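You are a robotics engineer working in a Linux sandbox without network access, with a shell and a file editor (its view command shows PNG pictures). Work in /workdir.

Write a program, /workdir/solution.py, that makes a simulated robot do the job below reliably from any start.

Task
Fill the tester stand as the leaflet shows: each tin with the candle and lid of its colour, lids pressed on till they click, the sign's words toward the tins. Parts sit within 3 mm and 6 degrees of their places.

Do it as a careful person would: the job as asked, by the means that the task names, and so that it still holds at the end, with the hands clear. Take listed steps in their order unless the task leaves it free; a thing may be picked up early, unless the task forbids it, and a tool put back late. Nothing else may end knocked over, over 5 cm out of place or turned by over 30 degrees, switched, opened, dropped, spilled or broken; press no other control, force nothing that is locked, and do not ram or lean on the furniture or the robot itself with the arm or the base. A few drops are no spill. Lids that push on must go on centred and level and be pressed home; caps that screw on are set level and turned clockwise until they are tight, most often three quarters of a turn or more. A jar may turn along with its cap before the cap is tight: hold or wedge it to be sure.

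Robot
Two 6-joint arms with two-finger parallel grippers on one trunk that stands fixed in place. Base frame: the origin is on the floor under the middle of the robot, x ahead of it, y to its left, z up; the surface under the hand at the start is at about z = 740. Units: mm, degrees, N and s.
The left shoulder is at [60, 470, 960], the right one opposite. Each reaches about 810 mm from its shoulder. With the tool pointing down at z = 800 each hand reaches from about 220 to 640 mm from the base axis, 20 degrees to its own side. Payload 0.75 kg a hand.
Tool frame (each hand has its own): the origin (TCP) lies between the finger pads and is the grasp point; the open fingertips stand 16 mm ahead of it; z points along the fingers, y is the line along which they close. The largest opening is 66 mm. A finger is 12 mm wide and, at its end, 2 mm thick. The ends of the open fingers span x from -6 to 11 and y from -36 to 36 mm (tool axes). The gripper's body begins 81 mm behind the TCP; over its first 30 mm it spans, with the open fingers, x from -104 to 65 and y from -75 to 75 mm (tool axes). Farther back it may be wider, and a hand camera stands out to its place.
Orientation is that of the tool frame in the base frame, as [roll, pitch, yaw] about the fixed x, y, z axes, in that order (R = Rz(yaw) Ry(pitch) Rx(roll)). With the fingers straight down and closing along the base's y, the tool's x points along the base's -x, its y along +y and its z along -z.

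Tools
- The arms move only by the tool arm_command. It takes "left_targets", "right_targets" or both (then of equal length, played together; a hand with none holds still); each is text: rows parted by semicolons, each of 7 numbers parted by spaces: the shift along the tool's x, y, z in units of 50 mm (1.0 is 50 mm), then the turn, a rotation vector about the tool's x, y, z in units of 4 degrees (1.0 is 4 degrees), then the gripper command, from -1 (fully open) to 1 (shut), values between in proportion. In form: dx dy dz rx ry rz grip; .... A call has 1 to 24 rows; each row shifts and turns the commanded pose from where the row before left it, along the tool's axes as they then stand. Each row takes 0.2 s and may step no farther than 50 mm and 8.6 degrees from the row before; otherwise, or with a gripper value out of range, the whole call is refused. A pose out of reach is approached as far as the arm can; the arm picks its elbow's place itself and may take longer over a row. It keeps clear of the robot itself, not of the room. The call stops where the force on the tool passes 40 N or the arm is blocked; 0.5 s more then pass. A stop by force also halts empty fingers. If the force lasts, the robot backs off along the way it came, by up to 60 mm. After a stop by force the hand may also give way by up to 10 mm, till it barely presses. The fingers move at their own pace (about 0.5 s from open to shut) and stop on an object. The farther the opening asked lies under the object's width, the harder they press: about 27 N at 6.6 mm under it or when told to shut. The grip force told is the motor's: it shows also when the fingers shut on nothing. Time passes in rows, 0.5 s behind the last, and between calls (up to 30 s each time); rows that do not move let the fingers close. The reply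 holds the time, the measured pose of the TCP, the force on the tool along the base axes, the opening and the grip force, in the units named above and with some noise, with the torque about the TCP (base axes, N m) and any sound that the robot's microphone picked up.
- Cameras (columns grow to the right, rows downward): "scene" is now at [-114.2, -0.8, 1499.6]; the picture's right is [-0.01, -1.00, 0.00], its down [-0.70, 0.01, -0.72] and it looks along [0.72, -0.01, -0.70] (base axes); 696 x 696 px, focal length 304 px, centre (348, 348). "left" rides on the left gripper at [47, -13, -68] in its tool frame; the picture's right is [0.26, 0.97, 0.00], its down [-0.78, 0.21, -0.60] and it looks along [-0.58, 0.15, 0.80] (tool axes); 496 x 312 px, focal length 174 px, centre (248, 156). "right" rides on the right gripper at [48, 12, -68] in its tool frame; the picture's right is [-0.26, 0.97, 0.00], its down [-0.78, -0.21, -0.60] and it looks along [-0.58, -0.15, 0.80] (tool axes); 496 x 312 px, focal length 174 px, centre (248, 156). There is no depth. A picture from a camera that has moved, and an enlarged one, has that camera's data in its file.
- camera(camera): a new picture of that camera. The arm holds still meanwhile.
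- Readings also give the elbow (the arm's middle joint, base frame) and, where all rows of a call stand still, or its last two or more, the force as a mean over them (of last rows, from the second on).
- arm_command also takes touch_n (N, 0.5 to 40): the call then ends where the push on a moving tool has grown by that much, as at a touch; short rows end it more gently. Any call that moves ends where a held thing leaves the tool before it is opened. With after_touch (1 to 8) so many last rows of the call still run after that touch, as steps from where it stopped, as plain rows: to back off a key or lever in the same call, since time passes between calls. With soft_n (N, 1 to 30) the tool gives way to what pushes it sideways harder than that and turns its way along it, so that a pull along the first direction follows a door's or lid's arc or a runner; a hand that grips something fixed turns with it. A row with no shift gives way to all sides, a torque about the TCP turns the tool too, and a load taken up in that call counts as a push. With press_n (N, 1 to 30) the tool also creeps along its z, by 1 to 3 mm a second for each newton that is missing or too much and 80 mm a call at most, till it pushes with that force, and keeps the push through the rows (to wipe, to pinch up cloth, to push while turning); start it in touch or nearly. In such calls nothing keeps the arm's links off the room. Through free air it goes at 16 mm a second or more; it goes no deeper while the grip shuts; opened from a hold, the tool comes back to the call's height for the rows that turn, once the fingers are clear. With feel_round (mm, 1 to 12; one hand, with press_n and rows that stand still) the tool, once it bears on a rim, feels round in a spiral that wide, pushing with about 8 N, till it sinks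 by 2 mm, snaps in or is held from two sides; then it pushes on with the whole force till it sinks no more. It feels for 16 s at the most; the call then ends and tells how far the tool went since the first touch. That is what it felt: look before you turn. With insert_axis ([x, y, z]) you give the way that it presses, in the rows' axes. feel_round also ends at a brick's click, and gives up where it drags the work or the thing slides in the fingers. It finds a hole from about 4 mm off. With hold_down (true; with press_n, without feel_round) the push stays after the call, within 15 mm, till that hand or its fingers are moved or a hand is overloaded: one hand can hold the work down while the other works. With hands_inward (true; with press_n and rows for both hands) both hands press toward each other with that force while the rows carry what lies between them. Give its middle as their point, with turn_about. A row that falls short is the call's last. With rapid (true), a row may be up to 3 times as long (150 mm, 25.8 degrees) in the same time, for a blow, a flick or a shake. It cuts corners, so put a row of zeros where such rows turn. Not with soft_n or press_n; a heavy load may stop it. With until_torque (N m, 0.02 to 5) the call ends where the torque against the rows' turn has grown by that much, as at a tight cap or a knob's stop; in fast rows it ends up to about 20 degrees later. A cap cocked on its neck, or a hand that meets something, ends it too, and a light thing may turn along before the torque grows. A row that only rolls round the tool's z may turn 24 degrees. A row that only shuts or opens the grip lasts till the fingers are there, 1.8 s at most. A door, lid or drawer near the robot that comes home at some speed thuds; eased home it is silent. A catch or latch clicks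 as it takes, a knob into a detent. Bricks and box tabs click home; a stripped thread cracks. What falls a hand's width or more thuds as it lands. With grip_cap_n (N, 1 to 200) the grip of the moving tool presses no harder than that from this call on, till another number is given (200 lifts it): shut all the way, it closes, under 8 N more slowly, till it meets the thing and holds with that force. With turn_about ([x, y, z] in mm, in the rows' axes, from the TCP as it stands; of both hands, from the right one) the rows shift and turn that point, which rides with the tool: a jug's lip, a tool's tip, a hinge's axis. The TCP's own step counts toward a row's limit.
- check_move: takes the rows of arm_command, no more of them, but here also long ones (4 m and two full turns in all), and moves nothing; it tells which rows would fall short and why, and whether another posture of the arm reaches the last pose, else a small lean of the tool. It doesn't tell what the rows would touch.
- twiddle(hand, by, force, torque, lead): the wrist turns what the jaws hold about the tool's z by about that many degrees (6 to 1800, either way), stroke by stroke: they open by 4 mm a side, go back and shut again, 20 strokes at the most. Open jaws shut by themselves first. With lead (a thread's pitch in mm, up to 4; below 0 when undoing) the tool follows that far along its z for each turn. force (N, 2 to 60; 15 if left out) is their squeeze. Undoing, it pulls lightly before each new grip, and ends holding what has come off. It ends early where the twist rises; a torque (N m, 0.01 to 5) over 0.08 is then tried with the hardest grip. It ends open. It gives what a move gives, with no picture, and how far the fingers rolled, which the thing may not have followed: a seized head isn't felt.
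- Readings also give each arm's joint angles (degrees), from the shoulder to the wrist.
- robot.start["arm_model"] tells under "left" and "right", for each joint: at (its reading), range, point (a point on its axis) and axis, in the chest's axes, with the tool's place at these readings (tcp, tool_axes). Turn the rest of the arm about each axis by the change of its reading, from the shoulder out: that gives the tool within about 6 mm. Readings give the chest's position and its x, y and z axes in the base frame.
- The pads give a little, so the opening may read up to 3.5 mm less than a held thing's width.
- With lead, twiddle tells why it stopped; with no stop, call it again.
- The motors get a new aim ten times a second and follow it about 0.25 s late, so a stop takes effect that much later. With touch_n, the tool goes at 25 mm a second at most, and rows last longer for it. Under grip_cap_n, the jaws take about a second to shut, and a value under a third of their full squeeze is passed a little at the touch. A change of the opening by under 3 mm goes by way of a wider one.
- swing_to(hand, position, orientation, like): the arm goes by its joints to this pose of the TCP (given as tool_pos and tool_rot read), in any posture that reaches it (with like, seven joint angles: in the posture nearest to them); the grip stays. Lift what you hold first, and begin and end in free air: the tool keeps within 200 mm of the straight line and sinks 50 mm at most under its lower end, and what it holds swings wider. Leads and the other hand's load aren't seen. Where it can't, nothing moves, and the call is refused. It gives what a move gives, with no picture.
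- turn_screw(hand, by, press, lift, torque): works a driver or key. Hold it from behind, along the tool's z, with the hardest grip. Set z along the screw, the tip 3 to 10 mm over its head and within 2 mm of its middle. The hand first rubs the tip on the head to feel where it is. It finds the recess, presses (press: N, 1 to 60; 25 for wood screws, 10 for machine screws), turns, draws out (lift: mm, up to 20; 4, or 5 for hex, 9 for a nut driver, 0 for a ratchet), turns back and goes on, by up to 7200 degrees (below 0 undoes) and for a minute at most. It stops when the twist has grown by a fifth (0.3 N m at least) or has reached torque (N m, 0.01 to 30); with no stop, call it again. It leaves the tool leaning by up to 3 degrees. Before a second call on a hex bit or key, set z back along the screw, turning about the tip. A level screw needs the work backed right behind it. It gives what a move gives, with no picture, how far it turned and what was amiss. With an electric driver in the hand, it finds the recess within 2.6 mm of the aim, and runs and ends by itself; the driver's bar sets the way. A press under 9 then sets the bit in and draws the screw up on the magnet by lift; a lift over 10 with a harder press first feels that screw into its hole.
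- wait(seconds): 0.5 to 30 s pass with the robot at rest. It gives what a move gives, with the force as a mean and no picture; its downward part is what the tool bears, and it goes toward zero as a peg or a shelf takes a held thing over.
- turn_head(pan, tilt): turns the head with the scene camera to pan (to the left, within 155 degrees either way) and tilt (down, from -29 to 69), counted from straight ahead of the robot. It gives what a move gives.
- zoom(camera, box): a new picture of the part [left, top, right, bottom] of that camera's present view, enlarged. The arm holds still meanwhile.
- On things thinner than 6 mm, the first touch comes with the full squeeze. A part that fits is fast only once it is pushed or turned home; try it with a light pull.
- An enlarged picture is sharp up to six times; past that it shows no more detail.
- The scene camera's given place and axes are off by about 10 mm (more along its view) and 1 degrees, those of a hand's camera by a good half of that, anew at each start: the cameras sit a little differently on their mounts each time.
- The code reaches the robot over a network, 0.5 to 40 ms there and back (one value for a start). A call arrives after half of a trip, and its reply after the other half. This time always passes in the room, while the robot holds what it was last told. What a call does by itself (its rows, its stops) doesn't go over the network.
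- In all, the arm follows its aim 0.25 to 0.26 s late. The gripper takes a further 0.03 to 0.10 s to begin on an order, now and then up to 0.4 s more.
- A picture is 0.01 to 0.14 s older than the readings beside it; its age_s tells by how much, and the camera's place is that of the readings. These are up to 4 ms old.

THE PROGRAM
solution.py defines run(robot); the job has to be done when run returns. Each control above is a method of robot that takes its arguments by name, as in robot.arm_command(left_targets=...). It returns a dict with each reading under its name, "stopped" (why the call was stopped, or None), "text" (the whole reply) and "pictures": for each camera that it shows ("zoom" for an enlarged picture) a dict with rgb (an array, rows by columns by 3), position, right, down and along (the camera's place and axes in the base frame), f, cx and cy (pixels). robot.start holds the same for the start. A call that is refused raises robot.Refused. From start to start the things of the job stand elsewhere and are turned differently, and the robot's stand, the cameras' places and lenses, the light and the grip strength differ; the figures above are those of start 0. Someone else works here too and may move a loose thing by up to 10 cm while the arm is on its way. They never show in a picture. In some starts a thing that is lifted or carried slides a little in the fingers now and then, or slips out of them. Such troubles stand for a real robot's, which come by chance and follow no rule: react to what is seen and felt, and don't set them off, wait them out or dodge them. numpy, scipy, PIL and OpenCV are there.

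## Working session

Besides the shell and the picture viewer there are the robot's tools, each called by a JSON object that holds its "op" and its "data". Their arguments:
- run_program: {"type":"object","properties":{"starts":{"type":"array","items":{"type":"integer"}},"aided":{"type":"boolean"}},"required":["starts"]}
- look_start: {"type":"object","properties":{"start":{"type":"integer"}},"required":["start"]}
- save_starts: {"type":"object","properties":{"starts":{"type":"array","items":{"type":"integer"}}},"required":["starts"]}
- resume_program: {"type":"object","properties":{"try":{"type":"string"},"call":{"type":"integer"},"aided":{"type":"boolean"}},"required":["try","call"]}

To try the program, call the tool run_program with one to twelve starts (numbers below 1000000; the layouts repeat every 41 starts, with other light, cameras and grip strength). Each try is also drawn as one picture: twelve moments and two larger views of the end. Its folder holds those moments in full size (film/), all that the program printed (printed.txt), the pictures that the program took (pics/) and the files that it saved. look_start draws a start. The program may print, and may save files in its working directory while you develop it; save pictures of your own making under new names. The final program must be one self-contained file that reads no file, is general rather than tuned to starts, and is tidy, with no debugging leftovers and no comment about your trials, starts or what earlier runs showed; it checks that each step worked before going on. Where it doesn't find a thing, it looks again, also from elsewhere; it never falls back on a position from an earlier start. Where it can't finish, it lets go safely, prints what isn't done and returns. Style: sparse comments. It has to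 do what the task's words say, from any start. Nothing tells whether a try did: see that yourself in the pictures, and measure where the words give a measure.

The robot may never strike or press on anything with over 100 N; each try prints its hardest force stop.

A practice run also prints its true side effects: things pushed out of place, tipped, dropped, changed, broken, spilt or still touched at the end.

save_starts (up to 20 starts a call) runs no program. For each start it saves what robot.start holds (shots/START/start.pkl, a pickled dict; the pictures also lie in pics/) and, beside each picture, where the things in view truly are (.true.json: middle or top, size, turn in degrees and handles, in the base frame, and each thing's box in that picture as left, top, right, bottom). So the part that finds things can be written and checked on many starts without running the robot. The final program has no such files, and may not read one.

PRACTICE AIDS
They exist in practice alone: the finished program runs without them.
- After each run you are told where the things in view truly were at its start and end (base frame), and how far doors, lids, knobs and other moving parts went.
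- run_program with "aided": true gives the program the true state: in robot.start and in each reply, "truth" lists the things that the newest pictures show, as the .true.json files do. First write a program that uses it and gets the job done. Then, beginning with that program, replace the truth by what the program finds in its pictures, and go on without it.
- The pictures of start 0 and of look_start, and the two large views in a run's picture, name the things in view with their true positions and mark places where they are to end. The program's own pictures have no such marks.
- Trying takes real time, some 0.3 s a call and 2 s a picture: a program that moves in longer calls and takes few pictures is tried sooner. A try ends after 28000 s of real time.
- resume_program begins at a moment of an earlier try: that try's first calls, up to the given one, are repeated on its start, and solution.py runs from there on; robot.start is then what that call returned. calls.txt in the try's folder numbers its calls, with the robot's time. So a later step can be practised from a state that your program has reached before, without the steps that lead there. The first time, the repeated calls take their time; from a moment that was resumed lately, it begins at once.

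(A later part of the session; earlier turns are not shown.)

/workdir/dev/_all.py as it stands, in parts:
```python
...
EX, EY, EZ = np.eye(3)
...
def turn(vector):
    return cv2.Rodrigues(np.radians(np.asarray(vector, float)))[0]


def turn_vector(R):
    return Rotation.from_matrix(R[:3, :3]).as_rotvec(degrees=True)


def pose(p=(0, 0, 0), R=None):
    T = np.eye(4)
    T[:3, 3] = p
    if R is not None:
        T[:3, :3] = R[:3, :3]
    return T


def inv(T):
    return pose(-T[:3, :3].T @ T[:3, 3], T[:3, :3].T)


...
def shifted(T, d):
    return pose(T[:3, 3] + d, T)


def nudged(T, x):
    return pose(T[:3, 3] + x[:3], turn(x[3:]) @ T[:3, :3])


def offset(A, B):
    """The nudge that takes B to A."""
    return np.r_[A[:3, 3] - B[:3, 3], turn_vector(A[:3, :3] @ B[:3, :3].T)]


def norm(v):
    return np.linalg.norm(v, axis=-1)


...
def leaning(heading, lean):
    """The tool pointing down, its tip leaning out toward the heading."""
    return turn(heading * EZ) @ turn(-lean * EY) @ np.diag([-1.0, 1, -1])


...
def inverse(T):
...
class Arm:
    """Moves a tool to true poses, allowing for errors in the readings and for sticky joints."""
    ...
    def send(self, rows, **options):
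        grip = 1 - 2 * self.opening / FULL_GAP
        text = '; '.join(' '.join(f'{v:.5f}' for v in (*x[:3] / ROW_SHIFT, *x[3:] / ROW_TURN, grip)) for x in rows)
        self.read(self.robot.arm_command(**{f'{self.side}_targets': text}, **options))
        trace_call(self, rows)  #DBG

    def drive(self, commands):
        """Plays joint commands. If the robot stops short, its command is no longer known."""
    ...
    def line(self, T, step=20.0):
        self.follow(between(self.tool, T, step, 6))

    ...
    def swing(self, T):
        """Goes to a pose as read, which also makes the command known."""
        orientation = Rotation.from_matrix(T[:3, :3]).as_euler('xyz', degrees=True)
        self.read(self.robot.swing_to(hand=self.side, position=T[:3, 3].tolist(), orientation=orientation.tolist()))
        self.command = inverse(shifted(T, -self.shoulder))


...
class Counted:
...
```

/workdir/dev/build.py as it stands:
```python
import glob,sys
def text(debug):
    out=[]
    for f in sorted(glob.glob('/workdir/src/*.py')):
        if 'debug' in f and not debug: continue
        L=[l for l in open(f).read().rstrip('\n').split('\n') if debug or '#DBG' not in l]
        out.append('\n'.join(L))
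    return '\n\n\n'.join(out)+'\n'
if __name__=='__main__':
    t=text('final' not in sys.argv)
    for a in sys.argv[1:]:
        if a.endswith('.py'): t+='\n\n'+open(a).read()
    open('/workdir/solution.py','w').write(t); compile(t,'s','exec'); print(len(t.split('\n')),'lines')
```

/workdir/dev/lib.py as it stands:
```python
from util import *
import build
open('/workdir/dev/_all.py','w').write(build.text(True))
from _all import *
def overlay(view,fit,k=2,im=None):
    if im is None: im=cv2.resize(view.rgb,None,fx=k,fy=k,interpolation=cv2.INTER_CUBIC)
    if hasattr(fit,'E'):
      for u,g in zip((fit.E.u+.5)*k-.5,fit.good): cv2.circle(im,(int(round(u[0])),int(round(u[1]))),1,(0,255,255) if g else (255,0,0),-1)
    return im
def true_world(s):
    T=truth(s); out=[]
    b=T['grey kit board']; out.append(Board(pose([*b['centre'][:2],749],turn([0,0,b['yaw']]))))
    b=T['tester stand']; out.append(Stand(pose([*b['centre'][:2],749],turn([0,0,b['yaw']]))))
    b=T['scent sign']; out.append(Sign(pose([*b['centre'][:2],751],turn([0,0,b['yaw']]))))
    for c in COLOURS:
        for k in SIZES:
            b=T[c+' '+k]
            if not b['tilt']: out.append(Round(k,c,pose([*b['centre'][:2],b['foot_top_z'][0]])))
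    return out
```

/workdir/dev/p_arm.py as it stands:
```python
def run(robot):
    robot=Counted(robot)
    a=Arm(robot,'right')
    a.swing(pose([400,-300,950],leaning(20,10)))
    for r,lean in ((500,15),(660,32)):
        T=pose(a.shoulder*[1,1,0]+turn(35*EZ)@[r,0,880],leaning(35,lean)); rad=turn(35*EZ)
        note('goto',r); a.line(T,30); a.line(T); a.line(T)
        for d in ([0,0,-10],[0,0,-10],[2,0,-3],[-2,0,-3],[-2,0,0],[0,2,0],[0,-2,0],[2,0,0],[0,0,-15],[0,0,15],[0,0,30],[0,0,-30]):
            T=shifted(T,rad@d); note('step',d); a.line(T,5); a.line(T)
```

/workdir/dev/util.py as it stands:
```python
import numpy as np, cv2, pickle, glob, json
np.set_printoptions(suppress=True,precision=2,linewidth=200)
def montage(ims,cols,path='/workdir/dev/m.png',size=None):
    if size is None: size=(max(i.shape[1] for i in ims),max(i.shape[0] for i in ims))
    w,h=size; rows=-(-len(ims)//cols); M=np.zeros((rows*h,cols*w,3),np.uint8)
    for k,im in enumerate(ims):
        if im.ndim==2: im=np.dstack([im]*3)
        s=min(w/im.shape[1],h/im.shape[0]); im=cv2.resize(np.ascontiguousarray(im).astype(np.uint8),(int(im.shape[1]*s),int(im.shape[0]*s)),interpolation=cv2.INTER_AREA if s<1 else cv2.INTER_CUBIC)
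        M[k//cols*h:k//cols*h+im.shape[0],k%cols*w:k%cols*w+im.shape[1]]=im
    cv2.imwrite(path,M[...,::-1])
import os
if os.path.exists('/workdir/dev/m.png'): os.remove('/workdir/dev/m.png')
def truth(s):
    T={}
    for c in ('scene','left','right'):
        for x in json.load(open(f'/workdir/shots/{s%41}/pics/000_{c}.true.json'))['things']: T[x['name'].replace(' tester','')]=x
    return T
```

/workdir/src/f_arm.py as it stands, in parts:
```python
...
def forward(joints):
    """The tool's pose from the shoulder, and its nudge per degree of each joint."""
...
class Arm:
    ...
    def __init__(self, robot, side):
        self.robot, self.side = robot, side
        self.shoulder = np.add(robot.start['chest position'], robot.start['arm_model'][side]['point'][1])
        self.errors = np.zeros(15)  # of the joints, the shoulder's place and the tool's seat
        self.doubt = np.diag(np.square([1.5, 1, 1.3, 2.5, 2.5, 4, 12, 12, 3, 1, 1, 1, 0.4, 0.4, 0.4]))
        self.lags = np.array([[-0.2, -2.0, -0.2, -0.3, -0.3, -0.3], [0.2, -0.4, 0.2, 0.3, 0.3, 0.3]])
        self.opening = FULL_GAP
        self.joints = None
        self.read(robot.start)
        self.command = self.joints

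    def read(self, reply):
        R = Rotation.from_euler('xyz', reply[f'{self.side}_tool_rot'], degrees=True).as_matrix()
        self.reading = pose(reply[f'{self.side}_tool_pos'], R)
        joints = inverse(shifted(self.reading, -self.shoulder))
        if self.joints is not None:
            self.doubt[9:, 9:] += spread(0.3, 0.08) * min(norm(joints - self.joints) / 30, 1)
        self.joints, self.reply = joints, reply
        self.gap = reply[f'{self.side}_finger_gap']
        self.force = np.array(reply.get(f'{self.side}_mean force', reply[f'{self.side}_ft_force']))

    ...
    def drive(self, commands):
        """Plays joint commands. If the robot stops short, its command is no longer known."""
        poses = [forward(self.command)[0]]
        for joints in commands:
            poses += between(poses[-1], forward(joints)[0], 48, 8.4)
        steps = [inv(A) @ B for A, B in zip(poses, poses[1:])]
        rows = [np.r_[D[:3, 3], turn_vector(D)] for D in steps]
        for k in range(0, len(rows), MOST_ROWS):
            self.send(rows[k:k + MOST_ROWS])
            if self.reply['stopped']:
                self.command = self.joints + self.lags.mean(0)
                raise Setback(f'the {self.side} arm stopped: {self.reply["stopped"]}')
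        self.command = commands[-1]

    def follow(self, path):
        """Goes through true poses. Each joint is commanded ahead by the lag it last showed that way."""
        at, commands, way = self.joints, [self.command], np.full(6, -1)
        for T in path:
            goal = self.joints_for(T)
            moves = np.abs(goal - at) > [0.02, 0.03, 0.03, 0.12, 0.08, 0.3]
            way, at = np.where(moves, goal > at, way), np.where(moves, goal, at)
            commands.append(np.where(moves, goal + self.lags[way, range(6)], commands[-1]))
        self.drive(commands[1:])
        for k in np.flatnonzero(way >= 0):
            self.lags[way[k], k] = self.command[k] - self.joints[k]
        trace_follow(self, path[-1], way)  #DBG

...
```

```bash
cd /workdir; cat $(ls -d runs/* | tail -1)/out.txt | sed 's/mv r \[[^]]*\]//; s/gap [0-9.]*//; s/  */ /g; s/ q .*//'
```

```text
[1] goto 500
[2] err [-3.2 -1. -0.7 -0.2 0.3 -0.1] F [-4. -3. 0.] ++-+-- lag [ 0.06 -0.12 -0.74 0.38 -0.44 -0.59]
[3] err [ 0.3 -0.1 -1.2 0.1 0.2 -0. ] F [-4. -3. 0.] -+-.-. lag [-0.09 -0.31 -0.66 0.03 -0.43 -0.11]
[4] err [ 0.5 -1.4 -2.1 -0.3 0.1 0.3] F [ 4. 3. -0.] +-+-.. lag [ 0.2 -2.22 0.15 -0.22 -0.37 0.17]
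[4] step [0, 0, -10]
[5] err [-0.7 -0.8 -0.8 -0. -0.3 -0.1] F [-2. -0. 1.] +++.-+ lag [ 0.14 -0.12 -0.39 -0. 0.12 0.04]
[6] err [-1. 0.5 -1.3 0. 0.5 -0.3] F [-4. -3. -0.] -+-++. lag [-0.13 -0.34 -0.49 0.12 -0.05 0.05]
[6] step [0, 0, -10]
[7] err [ 1.6 0.1 3.7 -0. 0. -0.1] F [1. 1. 2.] -++--. lag [-0.03 -0.23 0.23 -0.22 -0.61 0.29]
[8] err [ 0.1 -0.1 -0.1 -0. 0. -0.3] F [0. 0. 2.] +++.-. lag [ 0.13 -0.25 0.24 -0.1 -0.6 -0.09]
[8] step [2, 0, -3]
[9] err [-0.1 -0. -0.6 -0. -0.3 0.6] F [-4. -2. 1.] .+-.-- lag [ 0.13 -0.19 -0.75 -0.19 -0.19 0.06]
[10] err [ 1.1 1. 0.1 -0. -0.3 0.3] F [-4. -3. 0.] .+-.++ lag [ 0.08 -0.33 -0.54 -0.06 0.07 0.25]
[10] step [-2, 0, -3]
[11] err [-1.3 -0.1 -2.6 -0.1 0.4 0.1] F [ 4. 3. -1.] --++-. lag [-0.03 -2.47 0.19 -0.16 -0.28 0.25]
[12] err [-0.2 -1.1 -2.2 -0.4 -0. 0. ] F [ 1. 1. -4.] .----. lag [-0.05 -2.65 -0.68 0.19 -0.17 -0.17]
[12] step [-2, 0, 0]
[13] err [ 0.2 -0.8 -0.9 -0.2 -0. 0. ] F [ 6. 4. -1.] --++-. lag [-0. -2.73 0.14 0.08 -0.14 -0.01]
[14] err [ 0.4 0.1 0.7 -0. -0.1 -0. ] F [ 0. -1. -4.] +--+.. lag [ 0.1 -2.67 -0.65 0.23 -0.16 -0.09]
[14] step [0, 2, 0]
[15] err [ 0.1 0.7 0.3 0.1 -0.1 0.2] F [-0. -2. 1.] +++... lag [ 0.06 -0.33 0.2 0.11 -0.12 -0.08]
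[16] err [-0.1 0.6 -0.1 -0.1 -0.1 0.5] F [-1. 0. 1.] -.+... lag [-0.06 -0.38 0.27 0.15 -0.18 0.17]
[16] step [0, -2, 0]
[17] err [-2. -0.2 -1.3 -0. 0.2 0. ] F [ 5. 4. -1.] --+... lag [-0.14 -2.6 -0.11 -0.04 -0.06 0.05]
[18] err [-0.5 0.1 0.3 -0. 0. -0. ] F [-5. -3. 0.] -+-.+. lag [-0.19 -0.24 -0.74 0.09 0.07 -0.02]
[18] step [2, 0, 0]
[19] err [ 0.1 0. 0.4 0.1 -0.1 0. ] F [-5. -3. -0.] -+-.+. lag [-0.18 -0.17 -0.79 0.07 0.15 0.05]
[20] err [ 0.2 0.1 0.4 0.1 -0.1 -0. ] F [-5. -3. 0.] .+-.+. lag [-0.18 -0.13 -0.8 0.08 0.22 0.05]
[20] step [0, 0, -15]
[21] err [-0.2 -0.5 -0.4 0. 0.1 -0.2] F [-0. 1. 2.] .++.-. lag [-0.13 -0.14 -0.14 -0.02 -0.18 -0.02]
[22] err [-0.5 -0.2 -0.8 0. 0.1 -0.2] F [-4. -3. 1.] +.-... lag [ 0.06 -0.17 -0.88 0. -0.12 -0.09]
[22] step [0, 0, 15]
[23] err [-0.2 1.3 0.3 0.1 -0. 0.2] F [ 0. 0. -3.] .--.+. lag [-0.02 -2.62 -0.79 -0.11 0.25 0.29]
[24] err [ 0.1 0.2 0.5 0.2 0.1 -0.2] F [ 4. 3. -2.] -.+-.. lag [-0.14 -2.58 -0.06 -0. 0.12 -0.07]
[24] step [0, 0, 30]
[25] err [-0.9 -0.4 -0.1 0. 0.3 -0.1] F [-0. -1. -4.] +---+. lag [ 0.11 -2.57 -0.86 -0.16 0.07 0.03]
[26] err [ 0.6 0.4 0.3 0. -0.2 0.1] F [-2. -3. 1.] ++---. lag [ 0.08 -0.15 -0.83 -0.05 -0.01 0.04]
[26] step [0, 0, -30]
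[27] err [-0.5 -1. -0.9 -0.3 0.2 0.1] F [-1. 0. 3.] -++.-. lag [-0.09 -0.22 -0.07 -0.06 -0.22 0.1 ]
[28] err [-0.5 -0.8 -1.2 -0.3 0.1 0.1] F [ 4. 1. -3.] +-..-. lag [ 0.06 -2.69 -0.06 0.06 -0.4 0.06]
[28] goto 660
[29] err [-1.6 -0.6 -1.2 -0.1 0.4 -0.1] F [-8. -4. -1.] .+-++. lag [ 0.06 -0.12 -1.1 0.04 -0.15 -0.06]
[30] err [ 1.1 0.5 0.4 -0.1 -0. -0.2] F [-8. -6. 0.] .+---. lag [ 0.04 -0.41 -0.48 0.2 -0.74 -0.25]
[31] err [ 0.1 0.4 -2.8 0.1 0.2 -0.1] F [ 9. 6. -0.] --++-. lag [-0.09 -3. 0.01 -0.09 -0.61 -0.03]
[31] step [0, 0, -10]
[32] err [-0.3 -0.7 -0.2 0.2 0. -0.1] F [1. 0. 2.] .++--. lag [-0.02 -0.19 -0.48 0.01 -0.23 0.07]
[33] err [-0.8 -0.8 -3.3 0. 0.1 -0.1] F [-5. -4. 2.] ++--+. lag [ 0.07 -0.19 -1.1 0. 0.37 -0.12]
[33] step [0, 0, -10]
[34] err [ 0.9 0.3 1.1 0.2 -0.2 -0.1] F [1. 1. 2.] .++.-. lag [ 0.08 -0.15 -0.44 0. -0.01 -0.11]
[35] err [-0.1 -0.5 -1.7 -0. 0.2 -0.1] F [ 0. -1. 2.] .++.+. lag [ 0.09 -0.3 -0.41 -0.01 0.29 -0.09]
[35] step [2, 0, -3]
[36] err [ 0. -0. 1.2 -0.1 0.1 -0.2] F [-8. -6. 1.] ++-... lag [ 0.03 -0.28 -0.86 0.19 -0.06 -0.3 ]
[37] err [-0.2 -0.1 -2.1 0. 0. -0.2] F [2. 1. 2.] -.++-- lag [-0.13 -0.4 -0.64 0.1 0.31 -0.29]
[37] step [-2, 0, -3]
[38] err [-0.2 0.4 -0.2 -0.2 0.2 0.2] F [ 8. 7. -4.] --++-- lag [-0.16 -3.21 -0.16 0.04 -0.25 -0.01]
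[39] err [ 0.3 -0.2 0.2 -0.2 0.1 0.2] F [ 6. 5. -2.] --+.-. lag [-0.11 -3.35 0.21 -0.03 -0.69 0.1 ]
[39] step [-2, 0, 0]
[40] err [ 0.2 -0.2 0.2 -0. -0.3 -0.2] F [ 9. 6. -2.] +-+--+ lag [-0.03 -3.23 -0.05 0.44 -0.35 -0.22]
[41] err [-0.2 0.1 -0.1 0. 0.1 -0.2] F [-8. -5. 0.] -+-++- lag [-0.16 -0.32 -0.78 0.16 0.14 -0.39]
[41] step [0, 2, 0]
[42] err [ 0.8 -0.9 -0. 0.1 0.1 0.1] F [ 8. 6. -2.] +-+.-. lag [ 0.17 -3.28 0.04 -0.26 -0.39 0.2 ]
[43] err [-1.1 1.3 -0.1 0.1 0.1 0.2] F [ 9. 6. -2.] +-+-.+ lag [ 0.08 -3.26 -0. 0.13 -0.31 0.03]
[43] step [0, -2, 0]
[44] err [ 0.9 1.5 4.2 0.2 -0.3 -0.1] F [ 0. -0. -2.] -.--.. lag [-0.25 -3.12 -0.39 0.28 -0.49 -0.2 ]
[45] err [ 0.3 -0.3 -1.2 0.1 0. -0.1] F [-4. -1. 1.] -+++-. lag [-0.21 -0.43 -0.04 0.13 -0.25 -0.03]
[45] step [2, 0, 0]
[46] err [-2.5 -1.4 -2.2 -0.2 0.5 -0.1] F [-8. -5. 1.] ++-.+. lag [ 0.04 -0.18 -1.12 0.19 0.13 -0.14]
[47] err [-0.9 -0.5 -0.8 0. 0.4 -0. ] F [-7. -4. 2.] -+-... lag [-0.15 -0.16 -1.2 -0.18 -0.09 0.21]
[47] step [0, 0, -15]
[48] err [-1.4 -1. -3.3 -0.1 0.6 -0.1] F [-1. -2. 1.] +++--. lag [ 0.07 -0.3 -0.25 0.14 -0.4 0.07]
[49] err [ 2.1 1.3 2.9 0.4 -0.6 -0.1] F [ 0. 0. -3.] +----. lag [ 0.06 -3.23 -0.95 0.23 0.01 -0.08]
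[49] step [0, 0, 15]
[50] err [ 0.4 1. 1.9 0.3 -0. -0.1] F [ 2. 1. -3.] .--.+. lag [ 0.06 -3.19 -0.72 -0.06 0.06 -0.03]
[51] err [-1.3 -0.5 -2.1 -0.2 0.2 -0.2] F [-3. -2. 0.] .++-.. lag [-0. -0.3 -0.57 0.45 0.14 -0.32]
[51] step [0, 0, 30]
[52] err [-0. 0.3 -0.7 -0.2 0.1 0.2] F [ 3. 1. -2.] ---++- lag [-0.15 -3.41 -0.37 -0.03 -0.27 -0.04]
[53] err [ 0.4 0.7 3.5 0. -0.2 0.2] F [ 6. 4. -2.] .-+.-. lag [-0.16 -3.26 -0.23 -0.03 -0.27 -0.05]
[53] step [0, 0, -30]
[54] err [ 0.5 0.3 0.6 0.1 -0.3 0.3] F [1. 1. 2.] .++.-. lag [-0.1 -0.22 -0.38 -0.16 0.1 0.19]
[55] err [-0.9 -0.6 -4.4 -0.1 0.5 -0.2] F [-8. -5. 1.] ++--++ lag [ 0.07 -0.58 -0.37 0.38 -0.41 -0.16]
```

```bash
cd /workdir; python3 - <<'E'
p='src/f_arm.py'; t=open(p).read()
a=t.index("        R = Rotation.from_euler('xyz', reply"); b=t.index("        if self.joints is not None")
t=t[:a]+'''        mirror = 1 if self.side == 'right' else -1
        joints = np.delete(reply[f'{self.side}_joint angles'], 2) * [mirror, 1, 1, mirror, 1, mirror] - 90 * np.eye(6)[2]
        T, J = forward(joints)
        joints += np.linalg.pinv(J[:3]) @ (reply[f'{self.side}_tool_pos'] - self.shoulder - T[:3, 3])
'''+t[b:]
t=t.replace("[[-0.2, -2.0, -0.2, -0.3, -0.3, -0.3], [0.2, -0.4, 0.2, 0.3, 0.3, 0.3]]","[[-0.1, -2.3, -0.7, -0.1, -0.2, 0.0], [0.1, -0.3, 0.0, 0.1, 0.0, 0.0]]")
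open(p,'w').write(t)
E
cd dev; python3 build.py p_arm.py
```

```text
1026 lines
```

{"op": "run_program", "data": {"starts": [5], "aided": true}}

```text
start 5: the program ran to its end; ended at 51 s after 55 calls; force stops 0; side effects: none; picture: runs/010_start5/film.png
truly, at the start (base frame, mm): tester stand middle [490.0, -20.0, 761.0], turned -90.0 degrees; pink tester tin middle [585.0, 229.0, 767.0], turned 81.0 degrees; pink tester candle middle [499.0, 193.0, 764.0], turned 52.0 degrees; purple tester tin middle [371.0, 163.0, 767.0], turned 121.0 degrees; purple tester candle middle [663.0, 367.0, 755.0], turned 90.0 degrees; green tester tin middle [389.0, -22.0, 767.0], turned 149.0 degrees; green tester candle middle [510.0, -183.0, 764.0], turned 162.0 degrees; scent sign middle [415.0, -188.0, 786.0], turned -90.0 degrees; pink tester lid middle [296.0, -60.0, 746.0], turned -90.0 degrees; purple tester lid middle [586.0, -142.0, 755.0], turned 81.0 degrees; green tester lid middle [613.0, -319.0, 751.0], turned -152.0 degrees; grey kit board middle [465.0, -20.0, 752.0], turned -90.0 degrees
truly, at the end (base frame, mm): tester stand middle [490.0, -20.0, 761.0], turned -90.0 degrees; pink tester tin middle [585.0, 229.0, 767.0], turned 81.0 degrees; pink tester candle middle [499.0, 193.0, 764.0], turned 52.0 degrees; purple tester tin middle [371.0, 163.0, 767.0], turned 121.0 degrees; purple tester candle middle [663.0, 367.0, 755.0], turned 90.0 degrees; green tester tin middle [389.0, -22.0, 767.0], turned 149.0 degrees; green tester candle middle [510.0, -183.0, 764.0], turned 162.0 degrees; scent sign middle [415.0, -188.0, 786.0], turned -90.0 degrees; pink tester lid middle [296.0, -60.0, 746.0], turned -90.0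 degrees; purple tester lid middle [586.0, -142.0, 755.0], turned 81.0 degrees; green tester lid middle [613.0, -319.0, 751.0], turned -152.0 degrees; grey kit board middle [465.0, -20.0, 752.0], turned -90.0 degrees; tester stand leaflet middle [762.0, 35.0, 873.0], turned -92.0 degrees
truly, parts that move: brown shipping carton left wall turns from 90 (shut) to 0 (open) degrees: 2 at the start, 2 to 2 on the way, 2 at the end
```

```bash
cd /workdir; cat $(ls -d runs/* | tail -1)/out.txt | sed 's/mv r \[[^]]*\]//; s/gap [0-9.]*//; s/  */ /g; s/ q .*//; s/F \[[^]]*\]//' | tail -42
```

```text
[27] err [ 1.5 0.9 1.5 0.3 -0.5 -0. ]  .++.-. lag [-0.08 -0.04 -0.24 0.07 -0.07 -0.04]
[28] err [-0.4 -0.6 -1.9 -0. 0.3 0. ]  .+..+. lag [ 0.02 -0.25 -0.26 -0.23 0.12 0.26]
[28] goto 660
[29] err [-0.3 -1.8 -0.7 -0.1 -0.1 0.1]  ++--++ lag [ 0.14 0.06 -1.55 -0.08 0.59 0.43]
[30] err [ 0.6 -0.6 0.1 -0.2 -0.1 0.1]  ++-.+. lag [ 0.18 -0. -1.4 -0.07 0.44 0.33]
[31] err [-1.1 -0.2 -1.4 -0.4 0.2 0. ]  +-+.-. lag [ 0.07 -2.56 -0.2 0.12 -0.42 0.03]
[31] step [0, 0, -10]
[32] err [-1.5 -0.3 -2.7 -0.2 0.2 -0.2]  -+++-. lag [-0.21 -0.01 -0.63 0.25 -0.28 -0.27]
[33] err [-1.1 -1. -4.7 -0. 0.5 -0.2]  -.-++- lag [-0.16 -0.19 -1.84 0.06 0.68 -0.14]
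[33] step [0, 0, -10]
[34] err [ 0.3 0.3 -0.9 0.1 0. 0.1]  +++--. lag [ 0.12 -0.16 -0.53 -0.37 -0.2 0.26]
[35] err [ 0.2 -1. -3.1 -0.2 -0. -0.4]  +-+-.+ lag [ 0.07 -2.74 -0.77 0.24 0.05 -0.27]
[35] step [2, 0, -3]
[36] err [ 1.6 0.9 4.2 0.2 -0.3 0.2]  -+-++- lag [-0.1 -0.1 -1.25 -0.15 0.4 0.26]
[37] err [ 0.8 0.9 -0.3 0.2 -0.3 0.1]  +++--+ lag [ 0.07 -0.19 -0.8 0.14 0.29 -0.07]
[37] step [-2, 0, -3]
[38] err [-0. 0.3 -2. -0.3 0.2 0.2]  .-+.-. lag [ 0.05 -3.14 -0.29 0.23 -0.17 -0.07]
[39] err [-0. 0.4 1. -0.2 0.1 0.2]  --+.-. lag [-0.14 -3.22 0.11 0.23 -0.65 -0.07]
[39] step [-2, 0, 0]
[40] err [-0.1 0.1 0. -0.1 0.1 0.3]  --+.-. lag [-0.11 -3.31 0.36 0.04 -0.98 0.13]
[41] err [ 0.2 -0.2 -0.3 -0. -0.4 0.3]  +-+--+ lag [ 0.1 -3.18 -0.06 0.14 -0.4 0.33]
[41] step [0, 2, 0]
[42] err [ 0.5 -0.6 0.1 0.4 0. -0.2]  ++--++ lag [ 0.23 -0.09 -1.5 -0.22 0.77 0.34]
[43] err [ 0. 0.4 0.9 -0.2 0.3 -0.2]  ++--+. lag [ 0.18 -0.28 -0.82 -0.08 -0.04 0.04]
[43] step [0, -2, 0]
[44] err [ 0.1 -0. -1. -0. 0.1 0. ]  --++-- lag [-0.08 -3.33 0.05 -0.24 -0.46 0.36]
[45] err [-0.5 0.4 0.9 0.1 0.1 -0.1]  +-+... lag [ 0.15 -3.22 0.04 -0.25 -0.5 0.16]
[45] step [2, 0, 0]
[46] err [-0.8 -0.4 0.5 0.1 -0. -0.1]  -+-.+. lag [-0.1 0.03 -1.35 -0.15 0.27 0.16]
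[47] err [ 0.5 0.2 -1.2 0.1 -0. -0.1]  .+-.+. lag [-0.08 -0.16 -1.25 -0.15 0.4 0.16]
[47] step [0, 0, -15]
[48] err [-0.8 -0.8 -2.4 0.1 0.1 -0. ]  .++.-. lag [-0.03 -0.09 -0.59 -0.34 0.1 0.36]
[49] err [-0.1 -0.4 -2. -0.1 0.3 -0.1]  ++--+. lag [ 0.18 -0.32 -1.11 -0.18 0.24 0.26]
[49] step [0, 0, 15]
[50] err [ 0.6 0.9 2.8 0.3 -0.4 -0.1]  +--.+. lag [ 0.11 -2.97 -1.21 0.03 0.58 0.06]
[51] err [ 0.1 0.6 3.1 0.2 -0.1 -0. ]  -+-.+. lag [-0.12 -0.08 -1.11 -0.19 0.43 0.26]
[51] step [0, 0, 30]
[52] err [-0.2 -0.7 -1.4 0.1 0.1 0.1]  ---.+. lag [-0.02 -2.95 -1.41 -0.38 0.63 0.56]
[53] err [ 0.2 -0.4 0.5 0.2 0.2 -0.1]  +.--+. lag [ 0.21 -2.94 -1.35 -0.48 0.51 0.36]
[53] step [0, 0, -30]
[54] err [ 0.1 0.3 0.3 -0.3 0.1 -0. ]  +++--. lag [ 0.09 -0.27 -0.09 -0.03 -0.47 -0.04]
[55] err [-1.3 -0.3 -3.1 -0.1 0.2 -0.1]  --++-. lag [-0.09 -3. -0.53 -0.14 -0.18 0.06]
```

```bash
cd /workdir/dev; cat > p_arm2.py <<'E'
def run(robot):
    robot=Counted(robot)
    a=Arm(robot,'right'); LOG=[]
    a.swing(pose([400,-300,950],leaning(20,10)))
    T=pose(a.shoulder*[1,1,0]+turn(35*EZ)@[620,0,880],leaning(35,28))
    a.line(T,30)
    def rec(tag): LOG.append((tag,a.command.copy(),{k:v for k,v in a.reply.items() if k.startswith('right') or k=='clock'}))
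    for k in range(8): a.send([np.zeros(6)]); rec('still')
    for j,(st,n) in enumerate(((.08,8),(.5,10),(.2,10),(.15,8),(.15,8))):
        for s in (1,-1,1):
            for k in range(n):
                a.drive([a.command+s*st*np.eye(6)[j]]); rec((j,s))
    pickle.dump(LOG,open('log.pkl','wb'))
E
python3 build.py p_arm2.py
```

```text
1030 lines
```

{"op": "run_program", "data": {"starts": [5], "aided": true}}

```text
start 5: the program ran to its end; ended at 107 s after 142 calls; force stops 0; side effects: none; picture: runs/011_start5/film.png
truly, at the start (base frame, mm): tester stand middle [490.0, -20.0, 761.0], turned -90.0 degrees; pink tester tin middle [585.0, 229.0, 767.0], turned 81.0 degrees; pink tester candle middle [499.0, 193.0, 764.0], turned 52.0 degrees; purple tester tin middle [371.0, 163.0, 767.0], turned 121.0 degrees; purple tester candle middle [663.0, 367.0, 755.0], turned 90.0 degrees; green tester tin middle [389.0, -22.0, 767.0], turned 149.0 degrees; green tester candle middle [510.0, -183.0, 764.0], turned 162.0 degrees; scent sign middle [415.0, -188.0, 786.0], turned -90.0 degrees; pink tester lid middle [296.0, -60.0, 746.0], turned -90.0 degrees; purple tester lid middle [586.0, -142.0, 755.0], turned 81.0 degrees; green tester lid middle [613.0, -319.0, 751.0], turned -152.0 degrees; grey kit board middle [465.0, -20.0, 752.0], turned -90.0 degrees
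truly, at the end (base frame, mm): tester stand middle [490.0, -20.0, 761.0], turned -90.0 degrees; pink tester tin middle [585.0, 229.0, 767.0], turned 81.0 degrees; pink tester candle middle [499.0, 193.0, 764.0], turned 52.0 degrees; purple tester tin middle [371.0, 163.0, 767.0], turned 121.0 degrees; purple tester candle middle [663.0, 367.0, 755.0], turned 90.0 degrees; green tester tin middle [389.0, -22.0, 767.0], turned 149.0 degrees; green tester candle middle [510.0, -183.0, 764.0], turned 162.0 degrees; scent sign middle [415.0, -188.0, 786.0], turned -90.0 degrees; pink tester lid middle [296.0, -60.0, 746.0], turned -90.0 degrees; purple tester lid middle [586.0, -142.0, 755.0], turned 81.0 degrees; green tester lid middle [613.0, -319.0, 751.0], turned -152.0 degrees; grey kit board middle [465.0, -20.0, 752.0], turned -90.0 degrees; tester stand leaflet middle [762.0, 35.0, 873.0], turned -92.0 degrees
truly, parts that move: brown shipping carton left wall turns from 90 (shut) to 0 (open) degrees: 2 at the start, 2 to 2 on the way, 2 at the end
```

```bash
cd /workdir/dev; cat > t12.py <<'E'
from lib import *
L=pickle.load(open('../runs/011_start5/log.pkl','rb'))
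for t,c,r in L[:8]: print(r['right_tool_pos'],r['right_tool_rot'],r['right_joint angles'],r['right_elbow'],r['right_ft_force'])
S=np.array([60,-470,960.]); Q=[];Q2=[]
for t,c,r in L:
    q=np.delete(r['right_joint angles'],2)-90*np.eye(6)[2]; Q2.append(q.copy()); e=r['right_elbow']-S
    q[0]=np.degrees(np.arctan2(e[1],e[0])); q[1]=np.degrees(np.arctan2(np.hypot(*e[:2]),e[2])-np.arctan2(59.55,300))
    for i in range(3):
        T,J=forward(q); q[2:5]+=np.linalg.solve(J[:3,2:5],r['right_tool_pos']-S-T[:3,3])
    Q.append(q)
Q=np.array(Q);Q2=np.array(Q2);C=np.array([l[1] for l in L]); im=np.full((1100,1400,3),255,np.uint8)
for j in range(5):
    sc=[150,30,70,100,100][j]
    for A,col in ((C,(0,0,0)),(Q2,(0,200,0)),(Q,(255,0,0))):
        cv2.polylines(im,[np.c_[np.arange(len(A))*10,110+220*j-sc*(A[:,j]-Q[:,j].mean())].astype(np.int32)],False,col,1)
montage([im],1); print((Q2-Q).mean(0),(Q2-Q).std(0))
E
python3 t12.py
```

```text
[567.3, -114.2, 879.9] [180.0, 28.0, -145.1] [35.1, 40.7, 0.0, 67.3, -0.1, 44.1, 0.1] [258.3, -331.3, 1147.3] [-5.5, -4.0, -0.2]
[567.4, -114.0, 879.9] [180.0, 28.0, -145.1] [35.1, 40.7, 0.0, 67.2, -0.1, 44.1, 0.1] [258.3, -331.3, 1147.3] [-6.1, -3.9, 0.1]
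[567.5, -113.9, 880.0] [180.0, 28.1, -145.1] [35.1, 40.7, 0.0, 67.2, -0.1, 44.1, 0.1] [258.3, -331.3, 1147.3] [-5.5, -4.5, -0.4]
[567.5, -113.8, 880.0] [180.0, 28.1, -145.1] [35.1, 40.7, 0.0, 67.2, -0.1, 44.1, 0.1] [258.3, -331.3, 1147.3] [-4.2, -3.8, 0.1]
[567.6, -113.7, 880.0] [180.0, 28.1, -145.1] [35.1, 40.7, 0.0, 67.1, -0.1, 44.1, 0.1] [258.7, -329.9, 1147.4] [-5.5, -3.2, -0.8]
[567.7, -113.4, 880.3] [180.0, 28.1, -145.1] [35.1, 40.7, 0.0, 67.1, -0.1, 44.1, 0.1] [258.7, -329.9, 1147.4] [-4.9, -3.2, 0.5]
[567.8, -113.3, 880.2] [180.0, 28.1, -145.1] [35.1, 40.8, 0.0, 67.1, -0.1, 44.1, 0.1] [257.3, -330.1, 1148.7] [-4.2, -3.6, 1.0]
[567.8, -113.3, 880.2] [180.0, 28.1, -145.0] [35.1, 40.8, 0.0, 67.1, -0.1, 44.1, 0.1] [257.3, -330.1, 1148.7] [-3.4, -2.9, 0.6]
[ 0.13  0.04 -0.12 -0.56  0.18  0.  ] [0.28 0.33 0.8  1.27 1.08 0.  ]
```

View /workdir/dev/m.png

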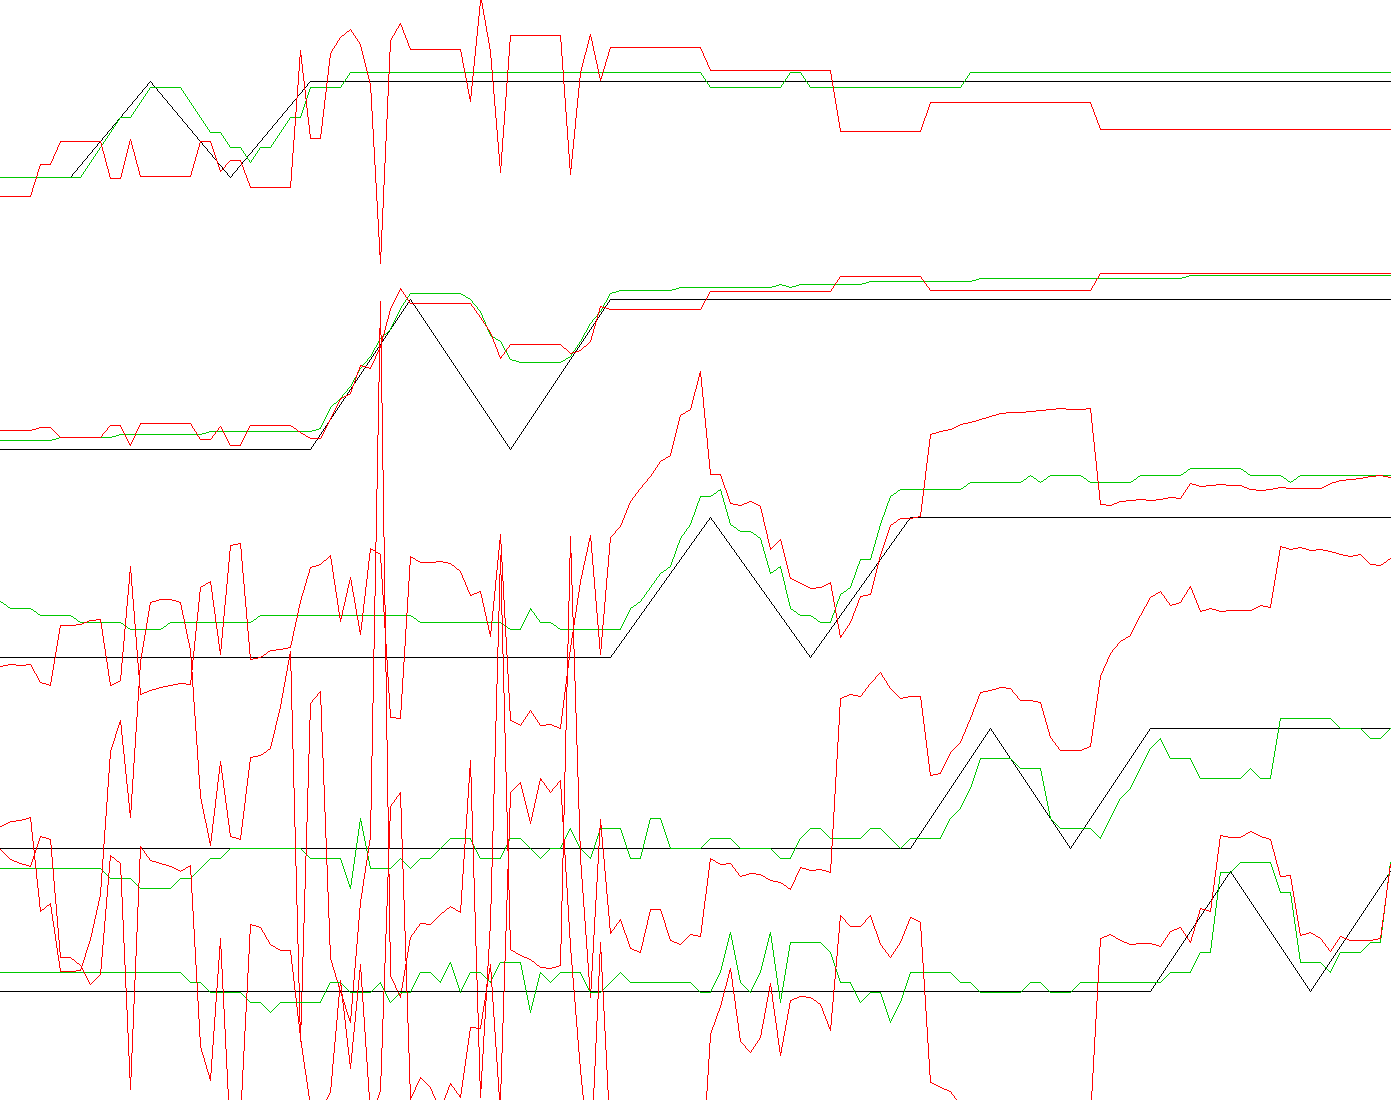

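```bash
cd /workdir/dev; cat > p_arm2.py <<'E'
def run(robot):
    robot=Counted(robot)
    a=Arm(robot,'right'); LOG=[]
    a.swing(pose([400,-300,950],leaning(20,10)))
    T=pose(a.shoulder*[1,1,0]+turn(35*EZ)@[620,0,900],leaning(35,28))
    def rec(tag): LOG.append((tag,a.command.copy(),a.joints.copy(),a.force))
    for k,(st,n,still) in enumerate(((3,1,0),(3,10,0),(3,1,8),(.6,1,0),(1.5,3,0))):
        a.line(shifted(T,[0,0,20]),30); a.line(T,30)
        for i in range(22):
            C=forward(a.command)[0]
            a.drive([inverse(shifted(C,[0,0,-st*min(1,(m+1)/n)])) for m in range(n+still)]); rec(k)
    pickle.dump(LOG,open('log.pkl','wb'))
E
python3 build.py p_arm2.py
```

```text
1029 lines
```

{"op": "run_program", "data": {"starts": [5], "aided": true}}

```text
start 5: the program ran to its end; ended at 177 s after 121 calls; force stops 0; side effects: none; picture: runs/012_start5/film.png
truly, at the start (base frame, mm): tester stand middle [490.0, -20.0, 761.0], turned -90.0 degrees; pink tester tin middle [585.0, 229.0, 767.0], turned 81.0 degrees; pink tester candle middle [499.0, 193.0, 764.0], turned 52.0 degrees; purple tester tin middle [371.0, 163.0, 767.0], turned 121.0 degrees; purple tester candle middle [663.0, 367.0, 755.0], turned 90.0 degrees; green tester tin middle [389.0, -22.0, 767.0], turned 149.0 degrees; green tester candle middle [510.0, -183.0, 764.0], turned 162.0 degrees; scent sign middle [415.0, -188.0, 786.0], turned -90.0 degrees; pink tester lid middle [296.0, -60.0, 746.0], turned -90.0 degrees; purple tester lid middle [586.0, -142.0, 755.0], turned 81.0 degrees; green tester lid middle [613.0, -319.0, 751.0], turned -152.0 degrees; grey kit board middle [465.0, -20.0, 752.0], turned -90.0 degrees
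truly, at the end (base frame, mm): tester stand middle [490.0, -20.0, 761.0], turned -90.0 degrees; pink tester tin middle [585.0, 229.0, 767.0], turned 81.0 degrees; pink tester candle middle [499.0, 193.0, 764.0], turned 52.0 degrees; purple tester tin middle [371.0, 163.0, 767.0], turned 121.0 degrees; purple tester candle middle [663.0, 367.0, 755.0], turned 90.0 degrees; green tester tin middle [389.0, -22.0, 767.0], turned 149.0 degrees; green tester candle middle [510.0, -183.0, 764.0], turned 162.0 degrees; scent sign middle [415.0, -188.0, 786.0], turned -90.0 degrees; pink tester lid middle [296.0, -60.0, 746.0], turned -90.0 degrees; purple tester lid middle [586.0, -142.0, 755.0], turned 81.0 degrees; green tester lid middle [613.0, -319.0, 751.0], turned -152.0 degrees; grey kit board middle [465.0, -20.0, 752.0], turned -90.0 degrees; tester stand leaflet middle [762.0, 35.0, 873.0], turned -92.0 degrees
truly, parts that move: brown shipping carton left wall turns from 90 (shut) to 0 (open) degrees: 2 at the start, 2 to 2 on the way, 2 at the end
```

```bash
cd /workdir/dev; cat > t12.py <<'E'
from lib import *
L=pickle.load(open('../runs/012_start5/log.pkl','rb'))
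C=np.array([l[1] for l in L]);Q=np.array([l[2] for l in L]); R=turn(35*EZ)
E=np.array([offset(forward(q)[0],forward(c)[0]) for q,c in zip(Q,C)]); E=np.c_[E[:,:3]@R,E[:,3:]@R,Q-C]
im=np.full((960,1110,3),255,np.uint8)
for j in range(12):
    sc=15 if j<3 else 70
    cv2.line(im,(0,40+80*j),(1110,40+80*j),(200,200,200)); cv2.putText(im,'rad tan z rx ry rz q1 q2 q3 q4 q5 q6'.split()[j],(0,20+80*j),0,.5,(0,0,0))
    cv2.polylines(im,[np.c_[np.arange(len(E))*10,40+80*j-sc*(E[:,j]-E[:,j].mean())].astype(np.int32)],False,(255,0,0),1)
for k in range(5): cv2.line(im,(220*k,0),(220*k,960),(0,0,255)); print(E[22*k+2:22*k+22].std(0))
montage([im],1)
E
python3 t12.py
```

```text
[0.36 0.25 0.46 0.02 0.04 0.03 0.02 0.08 0.09 0.03 0.06 0.06]
[2.59 0.3  1.59 0.06 0.16 0.16 0.03 0.75 1.19 0.07 0.58 0.21]
[0.39 0.3  7.51 0.03 0.67 0.02 0.03 0.73 0.14 0.01 0.08 0.05]
[0.57 0.28 0.69 0.03 0.09 0.05 0.03 0.04 0.16 0.03 0.06 0.02]
[0.26 0.24 0.9  0.   0.07 0.02 0.02 0.07 0.12 0.   0.2  0.01]
```

View /workdir/dev/m.png

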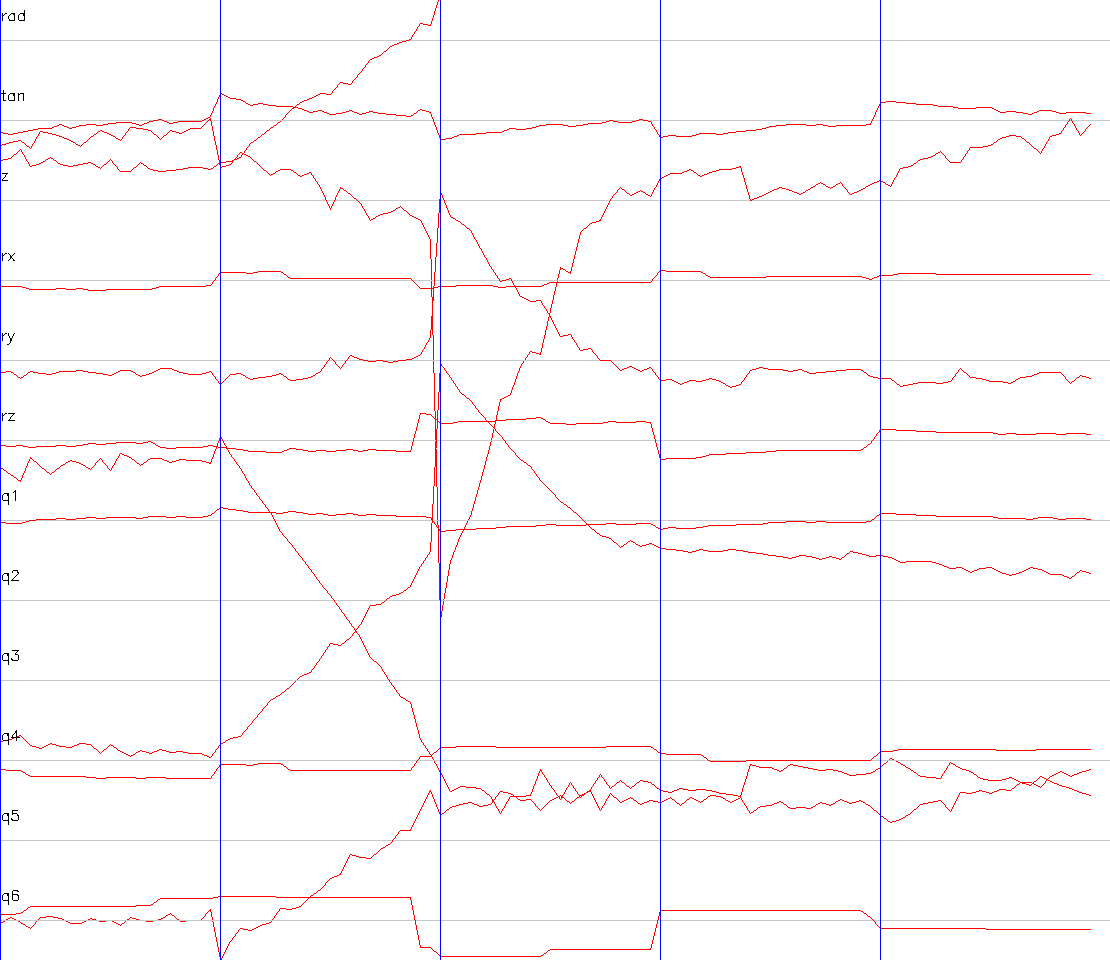

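```bash
cd /workdir; python3 - <<'E'
p='src/f_arm.py'; t=open(p).read()
t=t.replace('''        steps = [inv(A) @ B for A, B in zip(poses, poses[1:])]
        rows = [np.r_[D[:3, 3], turn_vector(D)] for D in steps]
''','''        at, rows = poses[0], []
        for T in poses[1:]:
            rows.append(offset(inv(at) @ T, pose()).round(1))
            at = at @ nudged(pose(), rows[-1])
''')
t=t.replace("        self.command = commands[-1]\n","        self.command = inverse(at)\n")
t=t.replace("            self.lags[way[k], k] = self.command[k] - self.joints[k]\n","            self.lags[way[k], k] += 0.3 * (self.command[k] - self.joints[k] - self.lags[way[k], k])\n")
open(p,'w').write(t)
E
cd dev; cat > p_arm2.py <<'E'
def run(robot):
    robot=Counted(robot)
    a=Arm(robot,'right'); rng=np.random.default_rng(1)
    a.swing(pose([400,-300,950],leaning(20,10)))
    for var in 'ABC':
      rng=np.random.default_rng(1); E=[]
      for k in range(10):
        r,lean=((500,15),(620,28),(680,35))[k%3]
        T=pose(a.shoulder*[1,1,0]+turn(35*EZ)@[r,0,870],leaning(35+rng.uniform(-30,30),lean))
        a.line(shifted(T,[-20,rng.uniform(-30,30),30]),30); a.follow([shifted(T,[0,0,30]),shifted(T,[0,0,15]),T]); e=[offset(a.tool,T)]
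        T=shifted(T,[*rng.normal(0,1.5,2),0])
        for dz in (3,3,2,1,1,8):
            T=shifted(T,[0,0,-dz]); x=offset(T,a.tool); x[2]=min(x[2],0); C,J=forward(a.command)
            if var=='A': a.drive([inverse(shifted(C,x[:3]))])
            else:
                w=np.array([1,1,.5,.6,.6,.6]); pen=np.array([2,.01,2,.1,.1,.1] if var=='B' else [.1,.01,.5,.1,.1,.1])
                dq=np.linalg.lstsq(np.r_[J*w[:,None],np.diag(pen)],np.r_[x*w,np.zeros(6)],rcond=None)[0]; dq[1]=max(dq[1],0)
                a.drive([a.command+dq])
            e.append(offset(a.tool,T))
        E.append(e)
      E=np.array(E); print(var,'xy',norm(E[...,:2]).mean(0),'max',norm(E[...,:2]).max(0),'\n  z',E[...,2].min(0),E[...,2].max(0),'rot',norm(E[...,3:]).max(0)); print(a.lags)
E
python3 build.py p_arm2.py
```

```text
1040 lines
```

{"op": "run_program", "data": {"starts": [5], "aided": true}}

```text
start 5: the program ran to its end; ended at 220 s after 241 calls; force stops 0; side effects: none; picture: runs/013_start5/film.png
truly, at the start (base frame, mm): tester stand middle [490.0, -20.0, 761.0], turned -90.0 degrees; pink tester tin middle [585.0, 229.0, 767.0], turned 81.0 degrees; pink tester candle middle [499.0, 193.0, 764.0], turned 52.0 degrees; purple tester tin middle [371.0, 163.0, 767.0], turned 121.0 degrees; purple tester candle middle [663.0, 367.0, 755.0], turned 90.0 degrees; green tester tin middle [389.0, -22.0, 767.0], turned 149.0 degrees; green tester candle middle [510.0, -183.0, 764.0], turned 162.0 degrees; scent sign middle [415.0, -188.0, 786.0], turned -90.0 degrees; pink tester lid middle [296.0, -60.0, 746.0], turned -90.0 degrees; purple tester lid middle [586.0, -142.0, 755.0], turned 81.0 degrees; green tester lid middle [613.0, -319.0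, 751.0], turned -152.0 degrees; grey kit board middle [465.0, -20.0, 752.0], turned -90.0 degrees
truly, at the end (base frame, mm): tester stand middle [490.0, -20.0, 761.0], turned -90.0 degrees; pink tester tin middle [585.0, 229.0, 767.0], turned 81.0 degrees; pink tester candle middle [499.0, 193.0, 764.0], turned 52.0 degrees; purple tester tin middle [371.0, 163.0, 767.0], turned 121.0 degrees; purple tester candle middle [663.0, 367.0, 755.0], turned 90.0 degrees; green tester tin middle [389.0, -22.0, 767.0], turned 149.0 degrees; green tester candle middle [510.0, -183.0, 764.0], turned 162.0 degrees; scent sign middle [415.0, -188.0, 786.0], turned -90.0 degrees; pink tester lid middle [296.0, -60.0, 746.0], turned -90.0 degrees; purple tester lid middle [586.0, -142.0, 755.0], turned 81.0 degrees; green tester lid middle [613.0, -319.0, 751.0], turned -152.0 degrees; grey kit board middle [465.0, -20.0, 752.0], turned -90.0 degrees; tester stand leaflet middle [762.0, 35.0, 873.0], turned -92.0 degrees
A xy [0.86 1.8  0.81 0.76 0.63 0.45 1.03] max [2.43 4.42 1.83 1.36 1.13 0.72 1.74] 
  z [-3.1 -5.6 -2.8 -2.  -2.1 -1.4  0.3] [ 1.4  0.4 -0.1  1.2  0.8  1.6  5.5] rot [0.49 0.74 0.73 0.77 0.73 0.77 0.53]
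[[-0.13 -2.64 -0.84 -0.21 -0.22 -0.22]
 [ 0.16 -0.26  0.05  0.36  0.13  0.21]]
B xy [0.92 1.67 0.82 0.84 0.88 0.73 0.73] max [2.41 3.07 1.31 1.42 1.6  1.25 1.31] 
  z [-1.9 -6.6 -1.9 -2.1 -2.  -2.  -0.7] [ 1.4 -0.1  1.2  1.5  1.2  1.9  3.2] rot [0.59 0.66 1.07 1.02 1.03 0.8  0.86]
[[-0.09 -2.69 -1.08 -0.28 -0.33 -0.27]
 [ 0.17 -0.2   0.05  0.27  0.31  0.37]]
C xy [0.98 1.69 0.97 0.85 0.81 0.92 0.97] max [2.82 4.05 1.84 1.81 1.56 1.62 1.6 ] 
  z [-6.8 -5.6 -2.6 -2.  -1.7 -1.4  0.5] [ 1.2 -0.4  0.8  1.   1.4  1.6  3.5] rot [1.11 0.49 0.7  0.9  0.51 0.6  0.82]
[[-0.11 -2.77 -1.12 -0.2  -0.28 -0.11]
 [ 0.17 -0.24  0.09  0.18  0.22  0.31]]
```

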